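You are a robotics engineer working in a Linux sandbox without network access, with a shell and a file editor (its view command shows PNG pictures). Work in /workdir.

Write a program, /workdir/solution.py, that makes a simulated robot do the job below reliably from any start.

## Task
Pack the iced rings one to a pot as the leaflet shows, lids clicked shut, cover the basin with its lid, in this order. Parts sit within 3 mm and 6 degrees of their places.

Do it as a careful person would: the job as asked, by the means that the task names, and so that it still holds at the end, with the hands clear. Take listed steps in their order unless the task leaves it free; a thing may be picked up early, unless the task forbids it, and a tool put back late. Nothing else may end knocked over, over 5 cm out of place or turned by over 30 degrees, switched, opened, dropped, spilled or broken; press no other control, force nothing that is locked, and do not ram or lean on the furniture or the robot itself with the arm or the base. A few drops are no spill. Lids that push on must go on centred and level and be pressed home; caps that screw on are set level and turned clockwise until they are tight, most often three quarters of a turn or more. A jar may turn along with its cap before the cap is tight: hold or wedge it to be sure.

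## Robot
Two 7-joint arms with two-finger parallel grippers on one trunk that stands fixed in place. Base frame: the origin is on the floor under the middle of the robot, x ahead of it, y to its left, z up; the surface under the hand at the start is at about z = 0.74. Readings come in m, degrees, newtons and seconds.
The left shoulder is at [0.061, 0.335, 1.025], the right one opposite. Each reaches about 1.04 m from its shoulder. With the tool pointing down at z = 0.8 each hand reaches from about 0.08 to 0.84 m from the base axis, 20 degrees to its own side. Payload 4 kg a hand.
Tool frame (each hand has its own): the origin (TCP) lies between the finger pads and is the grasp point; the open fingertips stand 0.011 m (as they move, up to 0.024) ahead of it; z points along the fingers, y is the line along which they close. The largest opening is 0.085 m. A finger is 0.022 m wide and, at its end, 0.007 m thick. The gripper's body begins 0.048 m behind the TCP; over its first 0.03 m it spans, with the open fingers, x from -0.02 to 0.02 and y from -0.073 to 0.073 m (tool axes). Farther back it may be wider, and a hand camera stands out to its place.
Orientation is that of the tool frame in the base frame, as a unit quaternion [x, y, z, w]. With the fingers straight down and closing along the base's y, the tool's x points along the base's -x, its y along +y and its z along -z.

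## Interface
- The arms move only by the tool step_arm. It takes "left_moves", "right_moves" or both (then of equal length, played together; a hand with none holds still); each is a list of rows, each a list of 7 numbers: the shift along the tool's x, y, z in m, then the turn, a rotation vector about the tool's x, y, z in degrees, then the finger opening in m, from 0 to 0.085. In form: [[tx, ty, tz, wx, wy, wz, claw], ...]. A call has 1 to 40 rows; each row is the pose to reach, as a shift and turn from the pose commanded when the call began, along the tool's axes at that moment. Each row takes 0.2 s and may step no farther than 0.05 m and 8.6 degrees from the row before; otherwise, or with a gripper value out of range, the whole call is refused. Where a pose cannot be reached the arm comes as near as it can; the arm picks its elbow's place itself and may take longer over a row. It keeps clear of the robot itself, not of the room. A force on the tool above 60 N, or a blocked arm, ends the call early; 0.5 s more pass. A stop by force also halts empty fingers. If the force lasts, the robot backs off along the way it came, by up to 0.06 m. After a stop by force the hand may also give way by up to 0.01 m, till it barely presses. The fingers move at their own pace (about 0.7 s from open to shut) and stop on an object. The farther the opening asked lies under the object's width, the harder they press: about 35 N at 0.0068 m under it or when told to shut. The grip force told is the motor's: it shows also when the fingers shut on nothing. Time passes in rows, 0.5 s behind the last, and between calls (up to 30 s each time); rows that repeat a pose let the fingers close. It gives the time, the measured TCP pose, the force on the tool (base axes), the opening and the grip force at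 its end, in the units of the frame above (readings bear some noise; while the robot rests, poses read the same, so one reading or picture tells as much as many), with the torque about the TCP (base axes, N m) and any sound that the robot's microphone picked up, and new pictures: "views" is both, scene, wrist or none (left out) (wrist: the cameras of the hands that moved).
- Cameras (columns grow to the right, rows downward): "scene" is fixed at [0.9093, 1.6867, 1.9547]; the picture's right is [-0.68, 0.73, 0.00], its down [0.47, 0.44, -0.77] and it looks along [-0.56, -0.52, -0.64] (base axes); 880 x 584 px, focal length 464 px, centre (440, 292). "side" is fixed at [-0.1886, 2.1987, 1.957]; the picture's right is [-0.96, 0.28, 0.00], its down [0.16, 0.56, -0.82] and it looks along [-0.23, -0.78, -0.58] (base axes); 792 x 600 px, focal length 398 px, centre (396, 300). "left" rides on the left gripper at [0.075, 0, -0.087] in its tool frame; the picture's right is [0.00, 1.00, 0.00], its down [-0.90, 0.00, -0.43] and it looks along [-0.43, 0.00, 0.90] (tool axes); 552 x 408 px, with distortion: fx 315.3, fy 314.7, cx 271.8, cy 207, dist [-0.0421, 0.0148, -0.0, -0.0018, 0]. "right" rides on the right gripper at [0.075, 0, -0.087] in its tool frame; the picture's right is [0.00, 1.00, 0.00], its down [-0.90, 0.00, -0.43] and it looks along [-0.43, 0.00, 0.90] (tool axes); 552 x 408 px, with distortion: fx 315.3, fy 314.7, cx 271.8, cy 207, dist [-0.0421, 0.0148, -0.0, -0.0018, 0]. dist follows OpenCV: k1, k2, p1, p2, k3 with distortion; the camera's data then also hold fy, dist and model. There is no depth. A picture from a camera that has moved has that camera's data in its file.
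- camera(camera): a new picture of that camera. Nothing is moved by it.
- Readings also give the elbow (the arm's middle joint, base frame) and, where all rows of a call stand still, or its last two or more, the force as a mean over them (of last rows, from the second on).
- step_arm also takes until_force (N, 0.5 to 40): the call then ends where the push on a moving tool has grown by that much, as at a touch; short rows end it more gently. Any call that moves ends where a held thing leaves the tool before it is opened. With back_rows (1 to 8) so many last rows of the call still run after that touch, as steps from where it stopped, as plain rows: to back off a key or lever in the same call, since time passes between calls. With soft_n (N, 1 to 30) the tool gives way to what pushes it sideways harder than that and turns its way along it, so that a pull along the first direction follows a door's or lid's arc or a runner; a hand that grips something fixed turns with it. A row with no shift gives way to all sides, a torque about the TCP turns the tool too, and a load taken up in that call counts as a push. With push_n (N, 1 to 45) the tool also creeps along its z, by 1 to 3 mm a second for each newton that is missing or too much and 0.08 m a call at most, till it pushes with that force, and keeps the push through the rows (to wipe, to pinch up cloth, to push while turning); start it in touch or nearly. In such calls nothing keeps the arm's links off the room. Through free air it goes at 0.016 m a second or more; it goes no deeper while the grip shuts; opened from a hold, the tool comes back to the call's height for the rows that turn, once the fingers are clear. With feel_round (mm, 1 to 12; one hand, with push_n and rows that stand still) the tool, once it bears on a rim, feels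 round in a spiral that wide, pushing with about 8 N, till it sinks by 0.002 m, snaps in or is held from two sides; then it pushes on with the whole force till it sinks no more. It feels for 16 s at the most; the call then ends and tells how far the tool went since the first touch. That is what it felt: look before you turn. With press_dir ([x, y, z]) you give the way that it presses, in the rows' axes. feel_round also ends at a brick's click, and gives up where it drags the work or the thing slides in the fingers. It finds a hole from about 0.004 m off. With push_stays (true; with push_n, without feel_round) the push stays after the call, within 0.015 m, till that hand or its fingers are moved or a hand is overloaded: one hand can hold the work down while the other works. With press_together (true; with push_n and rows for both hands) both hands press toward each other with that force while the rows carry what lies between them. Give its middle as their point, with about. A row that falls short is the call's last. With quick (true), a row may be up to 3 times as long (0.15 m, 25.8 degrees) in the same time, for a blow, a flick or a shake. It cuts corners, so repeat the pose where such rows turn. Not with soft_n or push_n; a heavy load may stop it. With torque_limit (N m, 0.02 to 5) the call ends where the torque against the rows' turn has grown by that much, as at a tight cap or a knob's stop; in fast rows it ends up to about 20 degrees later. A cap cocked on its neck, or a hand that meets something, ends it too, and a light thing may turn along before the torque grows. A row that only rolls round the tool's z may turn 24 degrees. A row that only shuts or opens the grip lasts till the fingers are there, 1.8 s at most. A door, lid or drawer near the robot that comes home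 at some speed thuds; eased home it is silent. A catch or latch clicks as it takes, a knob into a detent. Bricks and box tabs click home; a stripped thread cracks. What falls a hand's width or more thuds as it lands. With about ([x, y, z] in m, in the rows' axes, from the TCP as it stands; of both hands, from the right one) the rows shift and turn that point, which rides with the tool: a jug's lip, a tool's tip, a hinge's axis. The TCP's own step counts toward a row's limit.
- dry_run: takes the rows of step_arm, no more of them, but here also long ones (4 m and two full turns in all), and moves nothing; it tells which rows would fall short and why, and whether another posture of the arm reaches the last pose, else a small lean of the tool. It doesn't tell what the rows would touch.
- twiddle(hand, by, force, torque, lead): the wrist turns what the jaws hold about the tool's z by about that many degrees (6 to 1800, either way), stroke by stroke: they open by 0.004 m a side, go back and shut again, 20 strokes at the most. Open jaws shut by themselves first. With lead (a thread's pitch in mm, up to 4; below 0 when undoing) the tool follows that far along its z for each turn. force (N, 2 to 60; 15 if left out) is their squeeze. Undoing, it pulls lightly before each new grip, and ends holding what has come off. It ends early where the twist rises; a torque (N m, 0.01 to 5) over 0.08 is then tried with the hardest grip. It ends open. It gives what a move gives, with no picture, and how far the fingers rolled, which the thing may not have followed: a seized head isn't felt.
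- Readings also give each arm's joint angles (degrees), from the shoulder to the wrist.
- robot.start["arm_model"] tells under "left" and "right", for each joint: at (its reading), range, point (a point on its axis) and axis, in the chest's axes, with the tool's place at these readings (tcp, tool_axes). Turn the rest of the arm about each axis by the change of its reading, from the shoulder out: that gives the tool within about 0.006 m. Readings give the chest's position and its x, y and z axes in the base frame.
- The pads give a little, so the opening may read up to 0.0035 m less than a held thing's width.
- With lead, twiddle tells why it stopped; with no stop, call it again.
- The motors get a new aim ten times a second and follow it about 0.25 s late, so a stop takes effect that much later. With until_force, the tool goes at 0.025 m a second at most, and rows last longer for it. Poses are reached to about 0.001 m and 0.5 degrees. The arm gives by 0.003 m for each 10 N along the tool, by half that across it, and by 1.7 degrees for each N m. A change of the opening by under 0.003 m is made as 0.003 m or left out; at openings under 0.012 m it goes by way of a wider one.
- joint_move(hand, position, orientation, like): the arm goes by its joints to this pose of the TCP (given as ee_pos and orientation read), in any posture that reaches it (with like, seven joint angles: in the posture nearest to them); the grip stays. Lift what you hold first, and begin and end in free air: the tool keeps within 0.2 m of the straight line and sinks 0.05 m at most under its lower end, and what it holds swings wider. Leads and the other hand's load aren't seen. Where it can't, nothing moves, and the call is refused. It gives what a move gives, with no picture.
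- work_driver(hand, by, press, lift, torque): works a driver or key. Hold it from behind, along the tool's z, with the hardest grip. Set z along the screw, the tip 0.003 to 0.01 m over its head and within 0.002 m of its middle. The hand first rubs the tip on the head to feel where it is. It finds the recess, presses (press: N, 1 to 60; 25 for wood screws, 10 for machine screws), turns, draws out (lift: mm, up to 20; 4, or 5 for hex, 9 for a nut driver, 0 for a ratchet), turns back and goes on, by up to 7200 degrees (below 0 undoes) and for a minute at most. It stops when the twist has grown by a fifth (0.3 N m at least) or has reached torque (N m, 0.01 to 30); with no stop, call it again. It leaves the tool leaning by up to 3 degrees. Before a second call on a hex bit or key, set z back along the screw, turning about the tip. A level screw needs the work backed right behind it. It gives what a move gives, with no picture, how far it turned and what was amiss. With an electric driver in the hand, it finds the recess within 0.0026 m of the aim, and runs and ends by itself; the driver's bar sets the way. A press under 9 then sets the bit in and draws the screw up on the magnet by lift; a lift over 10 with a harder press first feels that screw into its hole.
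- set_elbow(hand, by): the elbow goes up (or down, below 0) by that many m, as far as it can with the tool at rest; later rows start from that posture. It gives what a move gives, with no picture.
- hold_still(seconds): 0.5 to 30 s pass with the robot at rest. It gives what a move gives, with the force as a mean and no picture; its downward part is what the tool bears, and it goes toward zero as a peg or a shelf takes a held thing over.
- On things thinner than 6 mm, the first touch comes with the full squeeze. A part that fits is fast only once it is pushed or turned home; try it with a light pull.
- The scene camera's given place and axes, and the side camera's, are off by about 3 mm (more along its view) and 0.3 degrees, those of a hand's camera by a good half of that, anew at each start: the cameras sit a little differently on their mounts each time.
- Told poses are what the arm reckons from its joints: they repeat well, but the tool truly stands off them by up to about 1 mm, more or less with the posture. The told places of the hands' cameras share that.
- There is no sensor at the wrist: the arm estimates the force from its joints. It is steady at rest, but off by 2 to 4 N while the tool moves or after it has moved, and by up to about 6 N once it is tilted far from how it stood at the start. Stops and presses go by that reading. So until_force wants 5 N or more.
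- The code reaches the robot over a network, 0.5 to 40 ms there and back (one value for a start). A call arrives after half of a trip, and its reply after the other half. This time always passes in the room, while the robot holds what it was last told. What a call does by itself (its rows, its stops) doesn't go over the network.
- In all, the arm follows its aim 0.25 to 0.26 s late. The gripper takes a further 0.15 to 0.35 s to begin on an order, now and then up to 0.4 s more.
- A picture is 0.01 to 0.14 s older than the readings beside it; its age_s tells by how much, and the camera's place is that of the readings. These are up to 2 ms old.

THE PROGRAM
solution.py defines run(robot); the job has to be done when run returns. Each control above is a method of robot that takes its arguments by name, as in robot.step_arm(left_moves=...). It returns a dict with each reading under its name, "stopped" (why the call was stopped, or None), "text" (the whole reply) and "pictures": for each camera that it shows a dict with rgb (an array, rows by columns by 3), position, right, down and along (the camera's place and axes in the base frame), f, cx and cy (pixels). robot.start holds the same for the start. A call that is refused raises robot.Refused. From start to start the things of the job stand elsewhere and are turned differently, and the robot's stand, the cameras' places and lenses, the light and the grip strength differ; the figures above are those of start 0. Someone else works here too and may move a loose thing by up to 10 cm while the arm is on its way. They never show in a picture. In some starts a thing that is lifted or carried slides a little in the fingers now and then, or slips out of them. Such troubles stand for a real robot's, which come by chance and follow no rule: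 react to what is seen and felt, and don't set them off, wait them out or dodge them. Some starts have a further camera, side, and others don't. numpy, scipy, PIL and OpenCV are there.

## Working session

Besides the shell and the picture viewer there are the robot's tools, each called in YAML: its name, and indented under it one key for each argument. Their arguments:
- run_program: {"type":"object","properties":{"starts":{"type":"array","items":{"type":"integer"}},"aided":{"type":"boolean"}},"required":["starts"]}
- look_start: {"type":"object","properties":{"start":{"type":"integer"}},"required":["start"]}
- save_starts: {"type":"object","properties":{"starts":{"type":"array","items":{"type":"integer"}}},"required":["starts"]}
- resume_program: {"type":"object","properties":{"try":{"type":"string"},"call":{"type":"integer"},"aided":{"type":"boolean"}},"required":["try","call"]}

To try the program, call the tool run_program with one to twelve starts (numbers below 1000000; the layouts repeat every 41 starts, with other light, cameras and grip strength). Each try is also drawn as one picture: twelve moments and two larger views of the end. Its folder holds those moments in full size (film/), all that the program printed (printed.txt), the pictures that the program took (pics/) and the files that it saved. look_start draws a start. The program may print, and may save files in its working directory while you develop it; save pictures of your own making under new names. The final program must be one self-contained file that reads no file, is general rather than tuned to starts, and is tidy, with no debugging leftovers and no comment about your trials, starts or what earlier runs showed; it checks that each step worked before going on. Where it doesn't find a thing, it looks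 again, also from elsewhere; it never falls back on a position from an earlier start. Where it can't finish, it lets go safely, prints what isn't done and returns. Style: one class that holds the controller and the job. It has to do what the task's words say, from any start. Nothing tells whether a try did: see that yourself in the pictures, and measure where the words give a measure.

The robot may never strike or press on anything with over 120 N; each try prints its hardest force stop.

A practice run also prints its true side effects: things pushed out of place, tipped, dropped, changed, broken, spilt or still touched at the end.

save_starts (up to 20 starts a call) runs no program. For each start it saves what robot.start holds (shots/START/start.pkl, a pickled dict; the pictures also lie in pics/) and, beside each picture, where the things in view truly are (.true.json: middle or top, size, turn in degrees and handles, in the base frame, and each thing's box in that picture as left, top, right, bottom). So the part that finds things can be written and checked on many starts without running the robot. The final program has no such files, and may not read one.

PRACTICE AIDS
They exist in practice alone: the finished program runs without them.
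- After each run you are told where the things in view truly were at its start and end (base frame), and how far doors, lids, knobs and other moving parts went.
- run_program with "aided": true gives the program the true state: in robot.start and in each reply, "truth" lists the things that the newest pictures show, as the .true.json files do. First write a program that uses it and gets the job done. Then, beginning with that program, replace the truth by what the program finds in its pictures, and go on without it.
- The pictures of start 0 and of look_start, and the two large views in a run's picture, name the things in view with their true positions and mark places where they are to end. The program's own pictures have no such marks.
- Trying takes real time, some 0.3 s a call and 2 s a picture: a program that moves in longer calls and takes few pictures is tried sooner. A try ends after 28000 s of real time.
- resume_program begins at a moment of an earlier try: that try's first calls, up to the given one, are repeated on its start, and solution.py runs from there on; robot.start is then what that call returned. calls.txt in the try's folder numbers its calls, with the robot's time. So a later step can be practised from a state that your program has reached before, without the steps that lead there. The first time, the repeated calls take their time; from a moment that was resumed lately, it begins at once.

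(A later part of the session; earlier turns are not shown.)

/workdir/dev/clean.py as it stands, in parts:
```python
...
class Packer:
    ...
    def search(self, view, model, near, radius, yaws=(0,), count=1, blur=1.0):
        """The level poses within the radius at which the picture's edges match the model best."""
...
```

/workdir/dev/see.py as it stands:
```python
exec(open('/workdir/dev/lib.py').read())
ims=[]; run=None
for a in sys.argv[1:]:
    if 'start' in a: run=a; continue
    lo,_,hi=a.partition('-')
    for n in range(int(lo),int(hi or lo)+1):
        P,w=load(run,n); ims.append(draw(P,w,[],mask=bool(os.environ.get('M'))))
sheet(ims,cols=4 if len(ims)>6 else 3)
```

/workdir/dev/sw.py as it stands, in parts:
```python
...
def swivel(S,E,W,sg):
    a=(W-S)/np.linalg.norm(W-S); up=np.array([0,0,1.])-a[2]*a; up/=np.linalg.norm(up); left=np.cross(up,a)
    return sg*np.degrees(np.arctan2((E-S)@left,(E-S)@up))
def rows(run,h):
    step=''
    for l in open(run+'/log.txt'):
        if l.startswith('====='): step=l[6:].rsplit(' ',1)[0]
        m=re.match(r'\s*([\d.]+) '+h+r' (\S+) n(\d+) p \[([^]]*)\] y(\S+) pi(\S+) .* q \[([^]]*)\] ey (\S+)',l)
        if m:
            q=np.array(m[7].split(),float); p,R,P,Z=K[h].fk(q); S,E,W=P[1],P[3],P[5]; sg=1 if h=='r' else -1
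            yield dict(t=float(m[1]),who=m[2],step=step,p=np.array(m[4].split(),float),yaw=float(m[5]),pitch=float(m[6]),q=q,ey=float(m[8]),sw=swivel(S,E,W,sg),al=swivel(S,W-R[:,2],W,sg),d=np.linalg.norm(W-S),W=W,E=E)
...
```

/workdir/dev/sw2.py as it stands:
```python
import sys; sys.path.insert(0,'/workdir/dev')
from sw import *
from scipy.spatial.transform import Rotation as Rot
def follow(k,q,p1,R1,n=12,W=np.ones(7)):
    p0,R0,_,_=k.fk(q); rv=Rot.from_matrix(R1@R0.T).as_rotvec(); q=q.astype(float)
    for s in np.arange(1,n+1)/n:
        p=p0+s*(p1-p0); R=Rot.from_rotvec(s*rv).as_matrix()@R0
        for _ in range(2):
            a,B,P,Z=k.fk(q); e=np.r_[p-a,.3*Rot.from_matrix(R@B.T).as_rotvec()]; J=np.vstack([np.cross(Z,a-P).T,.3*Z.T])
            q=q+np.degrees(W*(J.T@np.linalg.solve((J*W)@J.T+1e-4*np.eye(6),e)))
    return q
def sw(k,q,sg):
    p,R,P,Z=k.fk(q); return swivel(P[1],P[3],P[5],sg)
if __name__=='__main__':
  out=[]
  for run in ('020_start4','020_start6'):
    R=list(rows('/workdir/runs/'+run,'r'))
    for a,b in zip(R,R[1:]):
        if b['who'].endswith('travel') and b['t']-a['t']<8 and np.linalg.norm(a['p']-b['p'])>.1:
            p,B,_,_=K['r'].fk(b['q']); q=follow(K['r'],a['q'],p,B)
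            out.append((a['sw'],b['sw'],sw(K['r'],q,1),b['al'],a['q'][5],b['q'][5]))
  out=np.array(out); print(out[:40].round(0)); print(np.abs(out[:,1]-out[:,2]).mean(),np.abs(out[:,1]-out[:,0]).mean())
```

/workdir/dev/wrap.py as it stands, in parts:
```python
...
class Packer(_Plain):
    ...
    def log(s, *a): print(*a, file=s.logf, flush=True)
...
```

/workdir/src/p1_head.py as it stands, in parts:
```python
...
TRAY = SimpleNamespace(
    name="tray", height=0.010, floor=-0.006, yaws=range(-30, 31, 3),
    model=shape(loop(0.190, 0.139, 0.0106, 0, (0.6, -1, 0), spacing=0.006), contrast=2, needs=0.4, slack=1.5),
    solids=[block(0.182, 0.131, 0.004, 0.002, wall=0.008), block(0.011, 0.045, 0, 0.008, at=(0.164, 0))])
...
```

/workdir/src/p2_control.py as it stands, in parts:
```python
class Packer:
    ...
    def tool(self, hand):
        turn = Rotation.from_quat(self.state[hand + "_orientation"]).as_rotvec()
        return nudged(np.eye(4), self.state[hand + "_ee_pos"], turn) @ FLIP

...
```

View /workdir/v/a.png

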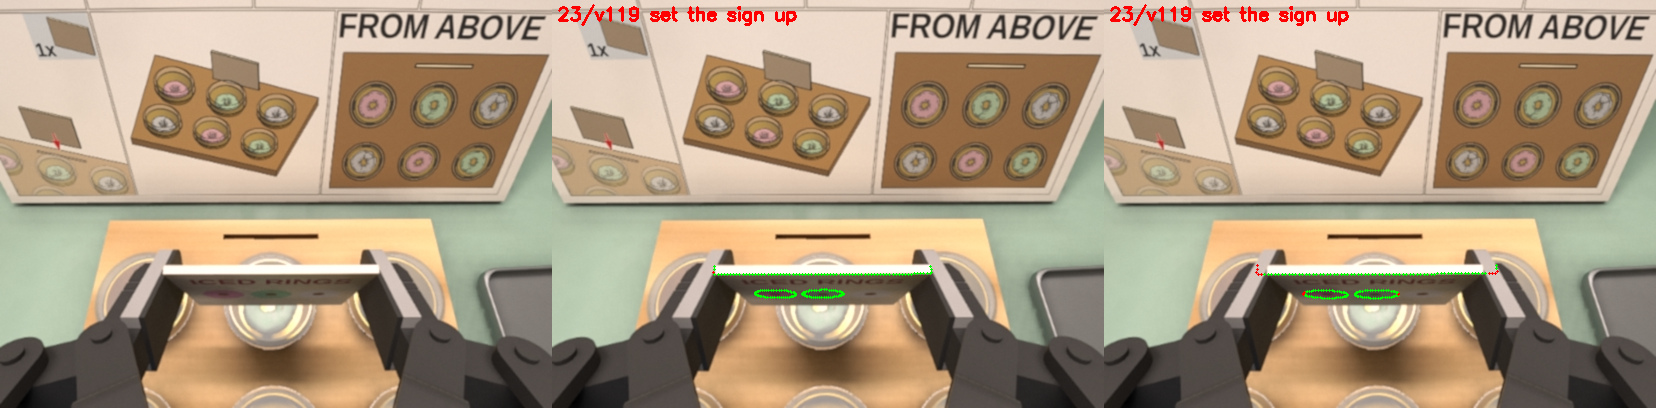

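```bash
cd /workdir && for r in 9 11 12; do echo == $r; grep -A9 "load has left" runs/021_start$r/log.txt | grep -E "view|plan|!!!|ok" | cut -c1-130; done; python3 dev/see.py 021_start12 122-125 128 129 132 133
```

```text
== 9
!!!! RuntimeError('the load has left the fingers')
 677.6 r set_lid>bring>inspect>overlook>travel n13 p [ 0.6887 -0.1604  0.8477] y16 pi33 e [-0.3  0.1 -0.3] 0.2 F [-2.0, 0.2, -3.7]
   view 98
     fit BOARD still_there ok sup 1.00 sh 0.71 [ 0.7154 -0.0656  0.757 ] y0.1 d [0.1 0.  0. ] err [ 0.4 -0.6] top 0.757 tilt 0
     fit POT see_pot ok sup 0.54 sh 1.00 [ 0.746  -0.1449  0.772 ] y0.1 d [ 0.4 -0.1  0. ] err [-0.  -0.9] top 0.772 tilt 0
 681.0 r set_lid>bring>carry>fetch>gather>overlook>travel n14 p [ 0.5924 -0.3751  0.9074] y-4 pi25 e [-0.3  0.2 -0.2] 0.2 F [-1.2,
   view 99
== 11
!!!! RuntimeError('the load has left the fingers')
 289.8 r set_pot>bring>inspect>overlook>travel n8 p [0.518  0.0008 0.8478] y36 pi33 e [-0.5 -0.1 -0.2] 0.1 F [0.4, -2.0, -1.3] w 0
   view 41
     fit BOARD still_there ok sup 1.00 sh 0.83 [0.6153 0.0354 0.757 ] y-0.0 d [-0.3 -0.2  0. ] err [0.3 0.4] top 0.757 tilt 0
 292.5 r set_pot>bring>carry>fetch>gather>overlook>travel n10 p [ 0.4425 -0.0877  0.9123] y33 pi26 e [ 0.4 -0.1 -0.3] 0.2 F [0.7, 
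== 12
!!!! RuntimeError('the load has left the fingers')
 256.3 r set_pot>bring>inspect>overlook>travel n13 p [ 0.5694 -0.0502  0.8477] y29 pi33 e [-0.5  0.3 -0.3] 0.2 F [0.2, 0.0, 2.4] w
   view 36
     fit BOARD still_there ok sup 1.00 sh 0.83 [ 0.6704 -0.0195  0.757 ] y2.6 d [-0.6  0.1  0. ] err [0.4 1.5] top 0.757 tilt 0
 259.7 r set_pot>bring>carry>fetch>gather>overlook>travel n14 p [ 0.4245 -0.2458  0.9171] y14 pi26 e [-0.1  0.1  0.5] 0.3 F [-0.3,
   view 37
     fit POT notice ok sup 0.85 sh 1.00 [ 0.4442 -0.3006  0.769 ] y-0.0 d [-2.1 -3.2  0. ] err [0.2 1.4] top 0.769 tilt 0
!!!! RuntimeError('the load has left the fingers')
 884.4 r set_lid>bring>inspect>overlook>travel n7 p [ 0.5695 -0.0518  0.8479] y29 pi33 e [ 0.3  0.2 -0.1] 0.2 F [0.0, 0.3, 3.1] w 
   view 122
     fit BOARD still_there ok sup 0.94 sh 0.66 [ 0.6703 -0.0196  0.757 ] y2.6 d [0.3 0.4 0. ] err [0.3 1.4] top 0.757 tilt 0
     fit POT see_pot ok sup 0.55 sh 1.00 [ 0.6204 -0.0229  0.772 ] y2.6 d [-0.2  0.4  0. ] err [0.4 1.1] top 0.772 tilt 0
```

View /workdir/v/a.png

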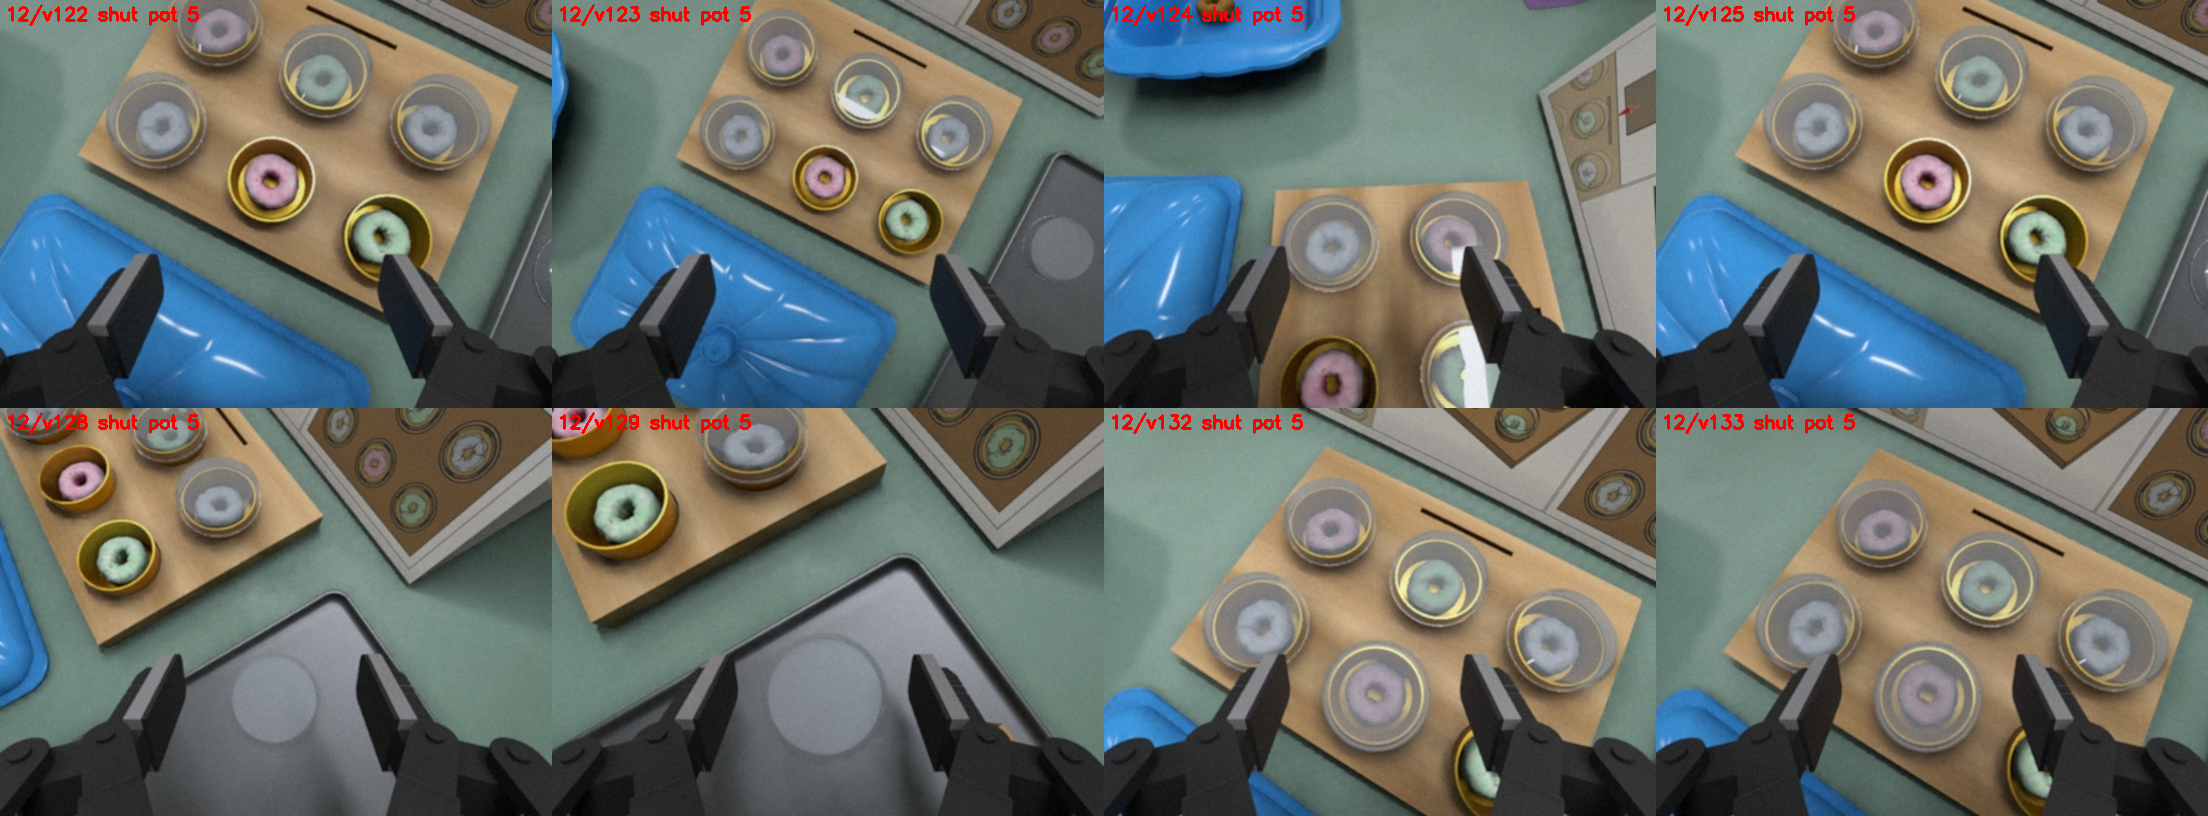

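View /workdir/runs/021_start12/film.png

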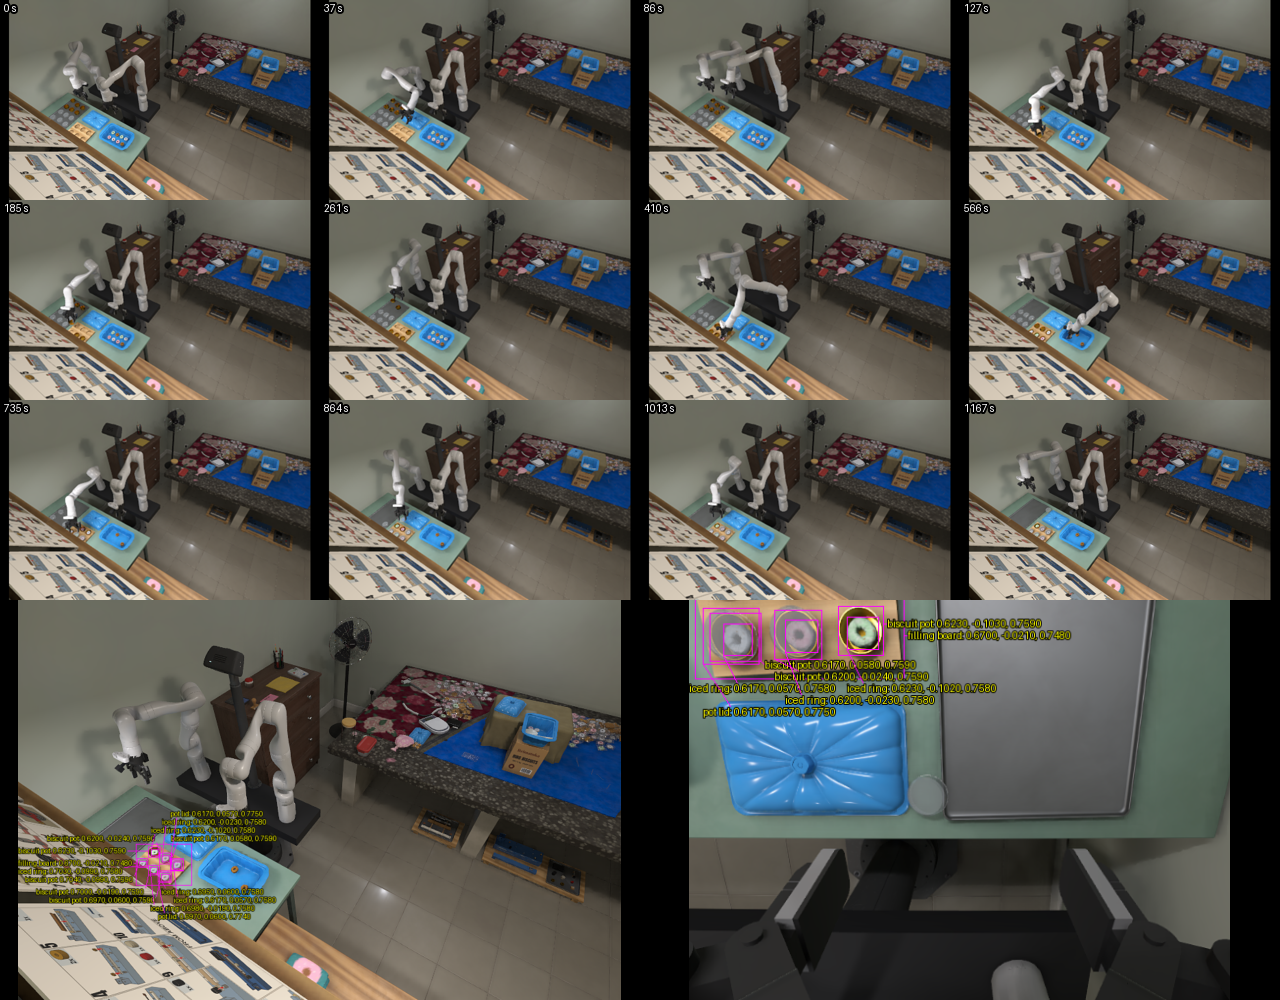

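```bash
cd /workdir && cat > dev/sw5.py <<'E'
import sys; sys.path.insert(0,'/workdir/dev')
from sw2 import *
from scipy.optimize import least_squares
def posture(k,p,R,s,q):
    def f(q):
        a,B,P,Z=k.fk(q); return np.r_[(p-a)*1e3,300*Rot.from_matrix(R@B.T).as_rotvec(),swivel(P[1],P[3],P[5],1)-s]
    return least_squares(f,q).x
h=sys.argv[1]; k=K[h]; rest=(np.array([.46,-.22 if h=='r' else .4,1.09]),tool(0,10))
runs=sorted(glob.glob('/workdir/runs/02[01]_*')+glob.glob('/workdir/runs/018_*'))
data={}
for run in runs:
    ty=float(re.search(r'fit TRAY spot ok.*?\[ *\S+ +(\S+)',open(run+'/log.txt').read())[1])
    data[run]=(ty,[(r,*k.fk(r['q'])[:2]) for r in rows(run,h) if (r['who'].endswith('travel') or r['who'].endswith('lower')) and 'park' not in r['who']])
for s0 in eval(sys.argv[2]):
    q0=posture(k,*rest,s0,np.array([80,25,90,95,-25,75,10.]) if s0>10 else np.array([0,15,0,100,0,55,0.])); print('rest',s0,q0.round())
    for run,(ty,R) in data.items():
        M=[]; step=None
        for r,p,B in R:
            if r['step']!=step: step=r['step']; q=q0.copy()
            a=k.fk(q)[0]
            q=follow(k,q,p,B,n=int(np.linalg.norm(a-p)/.04)+4); P=k.fk(q)[2]
            M.append((P[3][1]-ty,sw(k,q,1),q[5],abs(q[[0,2,4,6]]).max(),P[3][1],P[3][2],P[5][1]-ty)); 
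            if len(sys.argv)>3 and (M[-1][0]<-.12 and h=='r' or M[-1][3]>165): print('      ',r['step'],r['who'][-20:],p.round(2),r['yaw'],r['pitch'],q.round(),round(M[-1][0],2))
        M=np.array(M); print(f"  {run[-11:]} margin {M[:,0].min():.3f} wrist {M[:,6].min():.3f} sw {M[:,1].min():.0f}..{M[:,1].max():.0f} q6 {M[:,2].min():.0f} qmax {M[:,3].max():.0f} ey {M[:,4].min():.2f}..{M[:,4].max():.2f} ez {M[:,5].min():.2f}")
E
python3 dev/sw5.py r "[0]" > /tmp/a0 & python3 dev/sw5.py r "[25]" > /tmp/a1 & python3 dev/sw5.py r "[48]" v > /tmp/a2 & python3 dev/sw5.py l "[0]" v > /tmp/a3; wait; cat /tmp/a0 /tmp/a1 /tmp/a2 /tmp/a3; nproc
```

```text
rest 0 [ 18.   7.   1.  92.   3.  72. -18.]
  /018_start1 margin -0.147 wrist -0.091 sw -28..63 q6 -29 qmax 84 ey -0.41..0.06 ez 1.12
  /018_start2 margin -0.143 wrist -0.072 sw -28..31 q6 -53 qmax 126 ey -0.49..-0.03 ez 1.19
  018_start23 margin -0.178 wrist -0.129 sw -40..56 q6 -42 qmax 85 ey -0.36..0.05 ez 1.07
  /020_start3 margin -0.203 wrist -0.098 sw -30..68 q6 -35 qmax 164 ey -0.47..0.07 ez 1.16
  /020_start4 margin -0.136 wrist -0.031 sw -26..26 q6 -29 qmax 200 ey -0.53..-0.09 ez 1.26
  /020_start5 margin -0.157 wrist -0.128 sw -28..58 q6 -21 qmax 76 ey -0.40..0.05 ez 1.12
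  /020_start6 margin -0.152 wrist -0.075 sw -29..25 q6 -35 qmax 156 ey -0.50..-0.06 ez 1.24
  /020_start7 margin -0.156 wrist -0.071 sw -27..68 q6 -35 qmax 94 ey -0.43..0.07 ez 1.16
  /020_start8 margin -0.146 wrist -0.118 sw -28..66 q6 -30 qmax 92 ey -0.44..0.06 ez 1.14
  021_start10 margin -0.257 wrist -0.186 sw -44..29 q6 -35 qmax 158 ey -0.63..-0.09 ez 1.20
  021_start11 margin -0.225 wrist -0.200 sw -30..55 q6 -55 qmax 183 ey -0.49..0.03 ez 1.19
  021_start12 margin -0.279 wrist -0.139 sw -83..29 q6 -33 qmax 201 ey -0.61..-0.06 ez 1.07
  021_start23 margin -0.286 wrist -0.178 sw -29..56 q6 -42 qmax 76 ey -0.47..0.05 ez 1.12
  /021_start4 margin -0.142 wrist -0.033 sw -37..43 q6 -57 qmax 145 ey -0.54..-0.08 ez 1.20
  /021_start9 margin -0.127 wrist -0.062 sw -27..56 q6 -27 qmax 103 ey -0.50..0.04 ez 1.21
rest 25 [ 80.  17.  82.  93. -17.  75.   4.]
  /018_start1 margin -0.203 wrist -0.091 sw -49..38 q6 -53 qmax 168 ey -0.47..0.00 ez 1.13
  /018_start2 margin -0.137 wrist -0.072 sw -35..42 q6 -54 qmax 217 ey -0.48..0.01 ez 1.20
  018_start23 margin -0.265 wrist -0.129 sw -50..73 q6 -54 qmax 169 ey -0.45..-0.00 ez 1.07
  /020_start3 margin -0.111 wrist -0.098 sw -35..41 q6 -50 qmax 185 ey -0.38..0.02 ez 1.20
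  /020_start4 margin -0.057 wrist -0.031 sw -19..44 q6 -31 qmax 213 ey -0.46..0.01 ez 1.26
  /020_start5 margin -0.168 wrist -0.128 sw -44..39 q6 -48 qmax 160 ey -0.41..-0.02 ez 1.12
  /020_start6 margin -0.007 wrist -0.075 sw -38..49 q6 -40 qmax 192 ey -0.35..0.01 ez 1.20
  /020_start7 margin -0.129 wrist -0.071 sw -33..40 q6 -53 qmax 186 ey -0.40..0.01 ez 1.21
  /020_start8 margin -0.175 wrist -0.118 sw -44..70 q6 -56 qmax 175 ey -0.46..0.01 ez 1.09
  021_start10 margin -0.040 wrist -0.186 sw -12..44 q6 -26 qmax 199 ey -0.41..0.01 ez 1.21
  021_start11 margin -0.171 wrist -0.200 sw -25..70 q6 -51 qmax 202 ey -0.43..0.07 ez 1.15
  021_start12 margin -0.312 wrist -0.139 sw -71..54 q6 -37 qmax 203 ey -0.65..0.01 ez 1.10
  021_start23 margin -0.265 wrist -0.178 sw -47..68 q6 -52 qmax 166 ey -0.45..-0.00 ez 1.08
  /021_start4 margin -0.016 wrist -0.033 sw -12..45 q6 -41 qmax 200 ey -0.41..0.01 ez 1.21
  /021_start9 margin -0.010 wrist -0.061 sw -34..40 q6 -43 qmax 184 ey -0.39..-0.00 ez 1.20
rest 48 [ 80.  31. 101.  93. -34.  83.  21.]
  /018_start1 margin 0.027 wrist -0.091 sw -26..59 q6 -35 qmax 150 ey -0.24..0.01 ez 1.13
  /018_start2 margin 0.098 wrist -0.072 sw -13..59 q6 -20 qmax 151 ey -0.25..0.02 ez 1.18
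  018_start23 margin -0.003 wrist -0.128 sw -6..79 q6 -40 qmax 135 ey -0.19..0.07 ez 1.05
  /020_start3 margin 0.045 wrist -0.098 sw -18..67 q6 -24 qmax 148 ey -0.22..0.05 ez 1.15
       shut pot 5 pect>overlook>travel [ 0.58 -0.11  0.85] 24.0 33.0 [201. -33. 181. 115.  55.  -3. -52.] 0.17
       shut pot 5 pect>overlook>travel [ 0.57 -0.1   0.85] 25.0 33.0 [200. -33. 180. 116.  53.  -3. -50.] 0.16
       shut pot 5 pect>overlook>travel [ 0.57 -0.1   0.84] 25.0 33.0 [200. -33. 179. 117.  47.  -3. -43.] 0.16
       shut pot 5 pect>overlook>travel [ 0.57 -0.1   0.84] 25.0 33.0 [200. -33. 179. 117.  47.  -3. -43.] 0.16
  /020_start4 margin -0.042 wrist -0.031 sw -18..59 q6 -15 qmax 201 ey -0.44..-0.02 ez 1.22
  /020_start5 margin 0.023 wrist -0.128 sw -1..75 q6 -30 qmax 134 ey -0.22..0.07 ez 1.10
  /020_start6 margin 0.093 wrist -0.075 sw -14..75 q6 -18 qmax 159 ey -0.25..0.06 ez 1.15
  /020_start7 margin 0.042 wrist -0.071 sw -16..59 q6 -21 qmax 149 ey -0.23..0.03 ez 1.16
  /020_start8 margin 0.049 wrist -0.118 sw -22..85 q6 -29 qmax 149 ey -0.24..0.01 ez 1.04
  021_start10 margin 0.051 wrist -0.186 sw -11..60 q6 -15 qmax 163 ey -0.32..-0.01 ez 1.18
       set pot 4 rry>fetch>take>lower [ 0.36 -0.17  0.81] 90.0 30.0 [ 32.  39.  44. 135. -78.  59. 166.] 0.07
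       set pot 4 rry>fetch>take>lower [ 0.36 -0.17  0.78] 90.0 30.0 [ 31.  43.  43. 135. -81.  58. 170.] 0.07
       set pot 5 rry>fetch>take>lower [ 0.36 -0.26  0.8 ] 90.0 30.0 [ 17.  40.  46. 134. -69.  61. 174.] 0.01
  021_start11 margin -0.063 wrist -0.200 sw -25..85 q6 -35 qmax 174 ey -0.32..0.09 ez 1.06
       shut pot 6 ther>overlook>travel [ 0.55 -0.22  0.9 ] -0.0 26.0 [169. -26. 147. 115.  52.  27. -61.] -0.01
       shut pot 6 ther>overlook>travel [ 0.55 -0.46  0.91] -0.0 25.0 [120. -31. 129. 115.  42.  24. -19.] -0.17
       shut pot 6 recover>travel [ 0.55 -0.46  0.91] -0.0 25.0 [120. -31. 129. 115.  42.  24. -19.] -0.17
       shut pot 6 pect>overlook>travel [ 0.57 -0.13  0.85] 23.0 33.0 [200. -32. 183. 117.  54.  -4. -51.] 0.1
       shut pot 6 ther>overlook>travel [ 0.55 -0.22  0.91] -0.0 26.0 [170. -25. 148. 115.  51.  26. -60.] -0.01
       shut pot 6 ther>overlook>travel [ 0.55 -0.22  0.91] -0.0 26.0 [170. -25. 148. 115.  51.  26. -60.] -0.01
       shut pot 6 ther>overlook>travel [ 0.55 -0.45  0.91] -0.0 26.0 [121. -31. 129. 115.  41.  25. -17.] -0.17
       shut pot 6 recover>travel [ 0.55 -0.45  0.91] -0.0 26.0 [121. -31. 129. 115.  41.  25. -17.] -0.17
       shut pot 6 pect>overlook>travel [ 0.57 -0.13  0.84] 23.0 33.0 [201. -32. 184. 119.  51.  -6. -48.] 0.1
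       shut pot 6 find>overlook>travel [ 0.57 -0.13  0.84] 23.0 33.0 [201. -32. 184. 119.  51.  -6. -48.] 0.1
       shut pot 6 ther>overlook>travel [ 0.55 -0.22  0.91] 0.0 26.0 [169. -25. 148. 115.  50.  26. -60.] -0.01
       shut pot 6 ther>overlook>travel [ 0.55 -0.45  0.91] -0.0 25.0 [121. -31. 129. 115.  41.  25. -17.] -0.17
       shut pot 6 recover>travel [ 0.55 -0.45  0.91] -0.0 25.0 [121. -31. 129. 115.  41.  25. -17.] -0.17
       shut pot 6 pect>overlook>travel [ 0.57 -0.13  0.85] 22.0 33.0 [200. -32. 184. 118.  50.  -5. -48.] 0.1
       shut pot 6 ther>overlook>travel [ 0.55 -0.21  0.91] 0.0 26.0 [170. -25. 148. 115.  49.  26. -59.] -0.01
       shut pot 6 ther>overlook>travel [ 0.55 -0.21  0.91] 0.0 26.0 [170. -25. 148. 115.  49.  26. -59.] -0.01
       shut pot 6 ther>overlook>travel [ 0.55 -0.46  0.9 ] -0.0 26.0 [122. -31. 131. 115.  41.  24. -18.] -0.16
       shut pot 6 recover>travel [ 0.55 -0.46  0.9 ] -0.0 26.0 [122. -31. 131. 115.  41.  24. -18.] -0.16
       shut pot 6 pect>overlook>travel [ 0.57 -0.13  0.85] 22.0 33.0 [200. -32. 183. 119.  50.  -5. -47.] 0.1
       shut pot 6 ther>overlook>travel [ 0.55 -0.22  0.91] -0.0 25.0 [169. -25. 147. 115.  49.  26. -59.] -0.01
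       shut pot 6 ther>overlook>travel [ 0.55 -0.46  0.9 ] -0.0 25.0 [122. -31. 130. 115.  41.  25. -18.] -0.16
  021_start12 margin -0.169 wrist -0.139 sw -25..70 q6 -18 qmax 201 ey -0.50..0.06 ez 1.12
  021_start23 margin -0.022 wrist -0.178 sw 2..83 q6 -35 qmax 136 ey -0.21..0.07 ez 1.04
  /021_start4 margin 0.118 wrist -0.032 sw -11..65 q6 -16 qmax 159 ey -0.28..0.01 ez 1.12
  /021_start9 margin 0.094 wrist -0.061 sw -16..59 q6 -21 qmax 148 ey -0.28..-0.00 ez 1.19
rest 0 [-11.   6.   1.  93.  -2.  71.  12.]
       cover the basin set_cover>travel [0.57 0.41 0.88] -36.0 24.0 [-220.  -33. -204.  105.  -11.   31.   65.] 0.73
       cover the basin ver>peer_past>travel [0.56 0.47 0.9 ] -36.0 24.0 [-230.  -32. -207.  102.  -12.   38.   73.] 0.75
       cover the basin set_cover>travel [0.57 0.41 0.88] -36.0 24.0 [-221.  -33. -205.  105.  -12.   31.   66.] 0.73
       cover the basin set_cover>lower [0.57 0.41 0.87] -36.0 24.0 [-221.  -34. -205.  106.  -12.   30.   66.] 0.73
       cover the basin set_cover>lower [0.57 0.42 0.85] -35.0 24.0 [-220.  -36. -204.  106.  -11.   28.   67.] 0.74
       cover the basin find>overlook>travel [0.44 0.04 1.11] -0.0 26.0 [-127.  -10. -173.   89.   19.   64.  -52.] 0.52
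       cover the basin set_cover>travel [0.51 0.03 0.92] -15.0 24.0 [-141.  -25. -176.  105.   14.   27.  -31.] 0.47
       cover the basin set_cover>take>lower [0.51 0.04 0.83] -15.0 24.0 [-138.  -35. -170.  111.   16.   11.  -36.] 0.42
       cover the basin set_cover>take>lower [0.51 0.04 0.8 ] -15.0 24.0 [-137.  -39. -170.  111.   16.    8.  -36.] 0.4
       cover the basin set_cover>travel [0.57 0.41 0.88] -36.0 24.0 [-239.  -43. -236.  106.   29.   34.   28.] 0.83
       cover the basin ver>peer_past>travel [0.56 0.47 0.9 ] -36.0 24.0 [-248.  -44. -241.  103.   28.   40.   37.] 0.85
       cover the basin set_cover>travel [0.57 0.41 0.87] -36.0 24.0 [-239.  -44. -236.  106.   30.   34.   29.] 0.83
       cover the basin set_cover>lower [0.57 0.41 0.86] -36.0 24.0 [-238.  -45. -234.  107.   31.   31.   28.] 0.83
       cover the basin set_cover>lower [0.57 0.41 0.85] -36.0 24.0 [-237.  -46. -233.  107.   32.   30.   29.] 0.83
       cover the basin recover>travel [0.51 0.03 0.88] -15.0 24.0 [-146.  -29. -183.  109.   28.   21.  -45.] 0.46
       cover the basin recover>lower [0.51 0.03 0.8 ] -15.0 24.0 [-141.  -38. -175.  111.   31.    9.  -50.] 0.42
       cover the basin recover>travel [0.51 0.04 0.85] -15.0 24.0 [-145.  -32. -180.  111.   29.   16.  -48.] 0.45
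       cover the basin find>overlook>travel [0.5  0.41 1.11] 0.0 26.0 [-206.   -1. -187.  100.   -9.   56.   23.] 0.58
       cover the basin find>overlook>travel [0.43 0.03 1.1 ] 0.0 25.0 [-167.  -13. -225.   90.   33.   68.  -64.] 0.56
       cover the basin set_cover>travel [0.51 0.04 0.92] -0.0 16.0 [-169.  -34. -218.   95.   41.   51.  -67.] 0.53
       cover the basin set_cover>take>lower [0.51 0.03 0.83] -0.0 16.0 [-163.  -41. -210.  101.   50.   39.  -77.] 0.5
       cover the basin set_cover>take>lower [0.5  0.03 0.8 ] 0.0 16.0 [-162.  -44. -208.  102.   53.   36.  -81.] 0.48
       cover the basin set_cover>travel [0.57 0.41 0.88] -20.0 16.0 [-232.  -43. -238.  103.   43.   43.   -2.] 0.81
       cover the basin ver>peer_past>travel [0.55 0.47 0.9 ] -20.0 16.0 [-243.  -42. -242.  102.   41.   47.    6.] 0.83
       cover the basin set_cover>travel [0.57 0.41 0.88] -20.0 16.0 [-232.  -43. -237.  103.   44.   43.   -3.] 0.81
       cover the basin set_cover>lower [0.58 0.41 0.86] -20.0 16.0 [-231.  -44. -236.  104.   45.   40.   -4.] 0.81
       cover the basin set_cover>lower [0.57 0.41 0.85] -20.0 16.0 [-231.  -45. -235.  105.   46.   39.   -4.] 0.81
  /018_start1 margin 0.198 wrist 0.239 sw -69..49 q6 -38 qmax 248 ey -0.07..0.62 ez 1.16
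       cover the basin set_cover>travel [ 0.45 -0.01  0.92] -45.0 24.0 [-136.  -23. -170.  110.  -19.   25.   25.] 0.55
       cover the basin set_cover>take>lower [ 0.45 -0.02  0.82] -45.0 24.0 [-143.  -34. -180.  115.  -25.    9.   33.] 0.52
       cover the basin set_cover>take>lower [ 0.46 -0.    0.8 ] -45.0 24.0 [-147.  -37. -183.  116.  -25.    4.   34.] 0.52
       cover the basin set_cover>travel [0.48 0.36 0.88] -46.0 24.0 [-232.  -27. -219.  122.  -10.   25.   72.] 0.81
       cover the basin ver>peer_past>travel [0.44 0.39 0.9 ] -46.0 24.0 [-247.  -23. -225.  125.  -14.   32.   82.] 0.82
       cover the basin set_cover>travel [0.49 0.36 0.88] -45.0 22.0 [-229.  -28. -217.  116.   -8.   32.   69.] 0.81
       cover the basin set_cover>lower [0.49 0.37 0.86] -45.0 22.0 [-228.  -30. -215.  117.   -7.   30.   69.] 0.82
       cover the basin set_cover>lower [0.49 0.36 0.86] -45.0 22.0 [-229.  -31. -217.  118.   -8.   28.   70.] 0.83
       cover the basin recover>travel [ 0.46 -0.01  0.89] -45.0 24.0 [-150.  -26. -186.  112.   -5.   18.   14.] 0.57
       cover the basin recover>lower [ 0.46 -0.02  0.8 ] -45.0 24.0 [-147.  -37. -185.  115.   -5.    4.   14.] 0.52
       cover the basin recover>travel [ 0.46 -0.01  0.85] -44.0 24.0 [-146.  -31. -184.  113.   -5.   12.   13.] 0.54
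       cover the basin find>overlook>travel [ 0.39 -0.01  1.11] -0.0 26.0 [-146.  -11. -208.   88.   30.   71.  -69.] 0.62
       cover the basin set_cover>travel [ 0.46 -0.01  0.92] 0.0 24.0 [-145.  -29. -200.  102.   44.   44.  -82.] 0.55
       cover the basin set_cover>take>lower [ 0.46 -0.01  0.83] 0.0 24.0 [-140.  -37. -192.  108.   54.   31.  -96.] 0.5
       cover the basin set_cover>take>lower [ 0.45 -0.01  0.8 ] 1.0 24.0 [-138.  -40. -189.  108.   58.   28. -100.] 0.48
       cover the basin set_cover>travel [0.48 0.35 0.88] -1.0 24.0 [-218.  -20. -217.  132.   51.   12.  -43.] 0.75
       cover the basin ver>peer_past>travel [0.42 0.4  0.9 ] -1.0 24.0 [-253.  -16. -242.  138.   40.   14.  -23.] 0.78
       cover the basin set_cover>travel [0.47 0.35 0.87] -1.0 24.0 [-218.  -20. -217.  132.   50.   12.  -41.] 0.75
       cover the basin set_cover>lower [0.47 0.35 0.86] -1.0 24.0 [-211.  -21. -208.  133.   55.    8.  -46.] 0.74
       cover the basin set_cover>lower [0.47 0.35 0.85] -1.0 24.0 [-204.  -22. -198.  134.   59.    4.  -49.] 0.72
       cover the basin recover>travel [ 0.46 -0.01  0.88] 1.0 24.0 [-141.  -31. -193.  105.   45.   37.  -85.] 0.53
       cover the basin recover>lower [ 0.46 -0.01  0.8 ] 1.0 24.0 [-135.  -40. -184.  107.   55.   26.  -97.] 0.47
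       cover the basin recover>travel [ 0.45 -0.01  0.84] 1.0 24.0 [-139.  -35. -191.  107.   48.   33.  -89.] 0.51
       cover the basin find>overlook>travel [0.41 0.35 1.11] -0.0 26.0 [-183.   13. -173.  112.   -4.   56.   11.] 0.65
       cover the basin find>overlook>travel [ 0.38 -0.02  1.11] -0.0 26.0 [-160.  -15. -230.   89.   36.   74.  -75.] 0.63
       cover the basin set_cover>travel [ 0.46 -0.01  0.91] -30.0 16.0 [-173.  -35. -230.  102.   44.   47.  -48.] 0.63
  /018_start2 margin 0.275 wrist 0.290 sw -71..48 q6 -36 qmax 253 ey -0.07..0.67 ez 1.15
  018_start23 margin 0.131 wrist 0.195 sw -69..53 q6 -37 qmax 123 ey -0.05..0.63 ez 1.16
  /020_start3 margin 0.305 wrist 0.253 sw -28..52 q6 -51 qmax 141 ey 0.04..0.58 ez 1.22
       fill pot 2 carry>line_up>travel [ 0.63 -0.03  0.84] -28.0 42.0 [  39.   44.    8.  101. -175.    5.  167.] 0.55
       fill pot 2 carry>line_up>travel [ 0.69 -0.07  0.84] -28.0 42.0 [  37.   50.    6.   86. -175.   -3.  168.] 0.54
       fill pot 2 >carry>line_up>lower [ 0.69 -0.07  0.8 ] -27.0 42.0 [  38.   54.    7.   86. -175.    1.  167.] 0.53
       fill pot 2 ng>bring>carry>lower [ 0.69 -0.07  0.79] -27.0 42.0 [  38.   55.    7.   86. -175.    2.  167.] 0.52
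  /020_start4 margin 0.338 wrist 0.299 sw -63..30 q6 -41 qmax 175 ey -0.06..0.53 ez 1.16
  /020_start5 margin 0.189 wrist 0.208 sw -63..39 q6 -29 qmax 103 ey -0.05..0.58 ez 1.17
  /020_start6 margin 0.278 wrist 0.287 sw -70..64 q6 -55 qmax 133 ey -0.07..0.55 ez 1.14
  /020_start7 margin 0.289 wrist 0.241 sw -32..55 q6 -47 qmax 154 ey 0.02..0.58 ez 1.20
  /020_start8 margin 0.226 wrist 0.250 sw -67..36 q6 -23 qmax 107 ey -0.06..0.57 ez 1.17
  021_start10 margin 0.307 wrist 0.277 sw -65..46 q6 -43 qmax 136 ey -0.06..0.59 ez 1.18
       fill pot 2 rry>fetch>take>lower [0.52 0.31 0.79] -40.0 42.0 [ -39.   46.  -24.  130. -119.   24.  183.] 0.79
       fill pot 2 rry>fetch>take>lower [0.52 0.31 0.77] -40.0 42.0 [ -37.   49.  -20.  130. -122.   28.  188.] 0.78
       fill pot 2 carry>line_up>travel [0.58 0.07 0.85] -30.0 42.0 [  19.   36.   -8.  120. -179.   18.  186.] 0.52
       fill pot 2 carry>line_up>travel [0.64 0.04 0.85] -30.0 42.0 [  21.   41.   -5.  107. -180.   10.  187.] 0.5
       fill pot 2 >carry>line_up>lower [0.64 0.04 0.81] -30.0 42.0 [  21.   46.   -6.  107. -180.   15.  186.] 0.49
       fill pot 2 ng>bring>carry>lower [0.64 0.03 0.8 ] -30.0 42.0 [  22.   47.   -5.  107. -180.   16.  186.] 0.48
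  021_start11 margin 0.216 wrist 0.245 sw -61..25 q6 -51 qmax 188 ey -0.05..0.54 ez 1.16
       fill pot 3 rry>fetch>take>lower [0.54 0.31 0.79] 40.0 42.0 [  46.   46.   28.  125.  104.   19. -170.] 0.45
       fill pot 3 rry>fetch>take>lower [0.54 0.32 0.77] 40.0 42.0 [  43.   49.   25.  125.  111.   22. -179.] 0.45
       fill pot 3 carry>line_up>travel [ 0.64 -0.05  0.84] -38.0 42.0 [  27.   45.   -8.   97.  168.    4. -160.] 0.54
       fill pot 3 carry>line_up>travel [ 0.69 -0.1   0.85] -38.0 42.0 [  30.   51.   -4.   81.  167.   -5. -161.] 0.51
       fill pot 3 >carry>line_up>lower [ 0.69 -0.1   0.81] -38.0 42.0 [  30.   55.   -5.   82.  167.   -2. -161.] 0.5
       fill pot 3 ng>bring>carry>lower [ 0.7  -0.09  0.8 ] -38.0 42.0 [  30.   56.   -5.   82.  168.   -1. -161.] 0.5
       fill pot 3 set_ring>drag>lower [ 0.69 -0.1   0.79] -37.0 42.0 [  29.   57.   -6.   82.  167.    1. -161.] 0.5
       fill pot 3 set_ring>drag>lower [ 0.7  -0.09  0.79] -37.0 42.0 [  29.   57.   -5.   82.  167.    1. -161.] 0.5
  021_start12 margin 0.265 wrist 0.274 sw -72..48 q6 -45 qmax 179 ey -0.07..0.52 ez 1.15
  021_start23 margin 0.133 wrist 0.191 sw -68..52 q6 -36 qmax 122 ey -0.05..0.64 ez 1.16
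  /021_start4 margin 0.338 wrist 0.303 sw -63..32 q6 -33 qmax 162 ey -0.06..0.53 ez 1.18
  /021_start9 margin 0.321 wrist 0.276 sw -59..34 q6 -7 qmax 108 ey -0.06..0.51 ez 1.14
2
```

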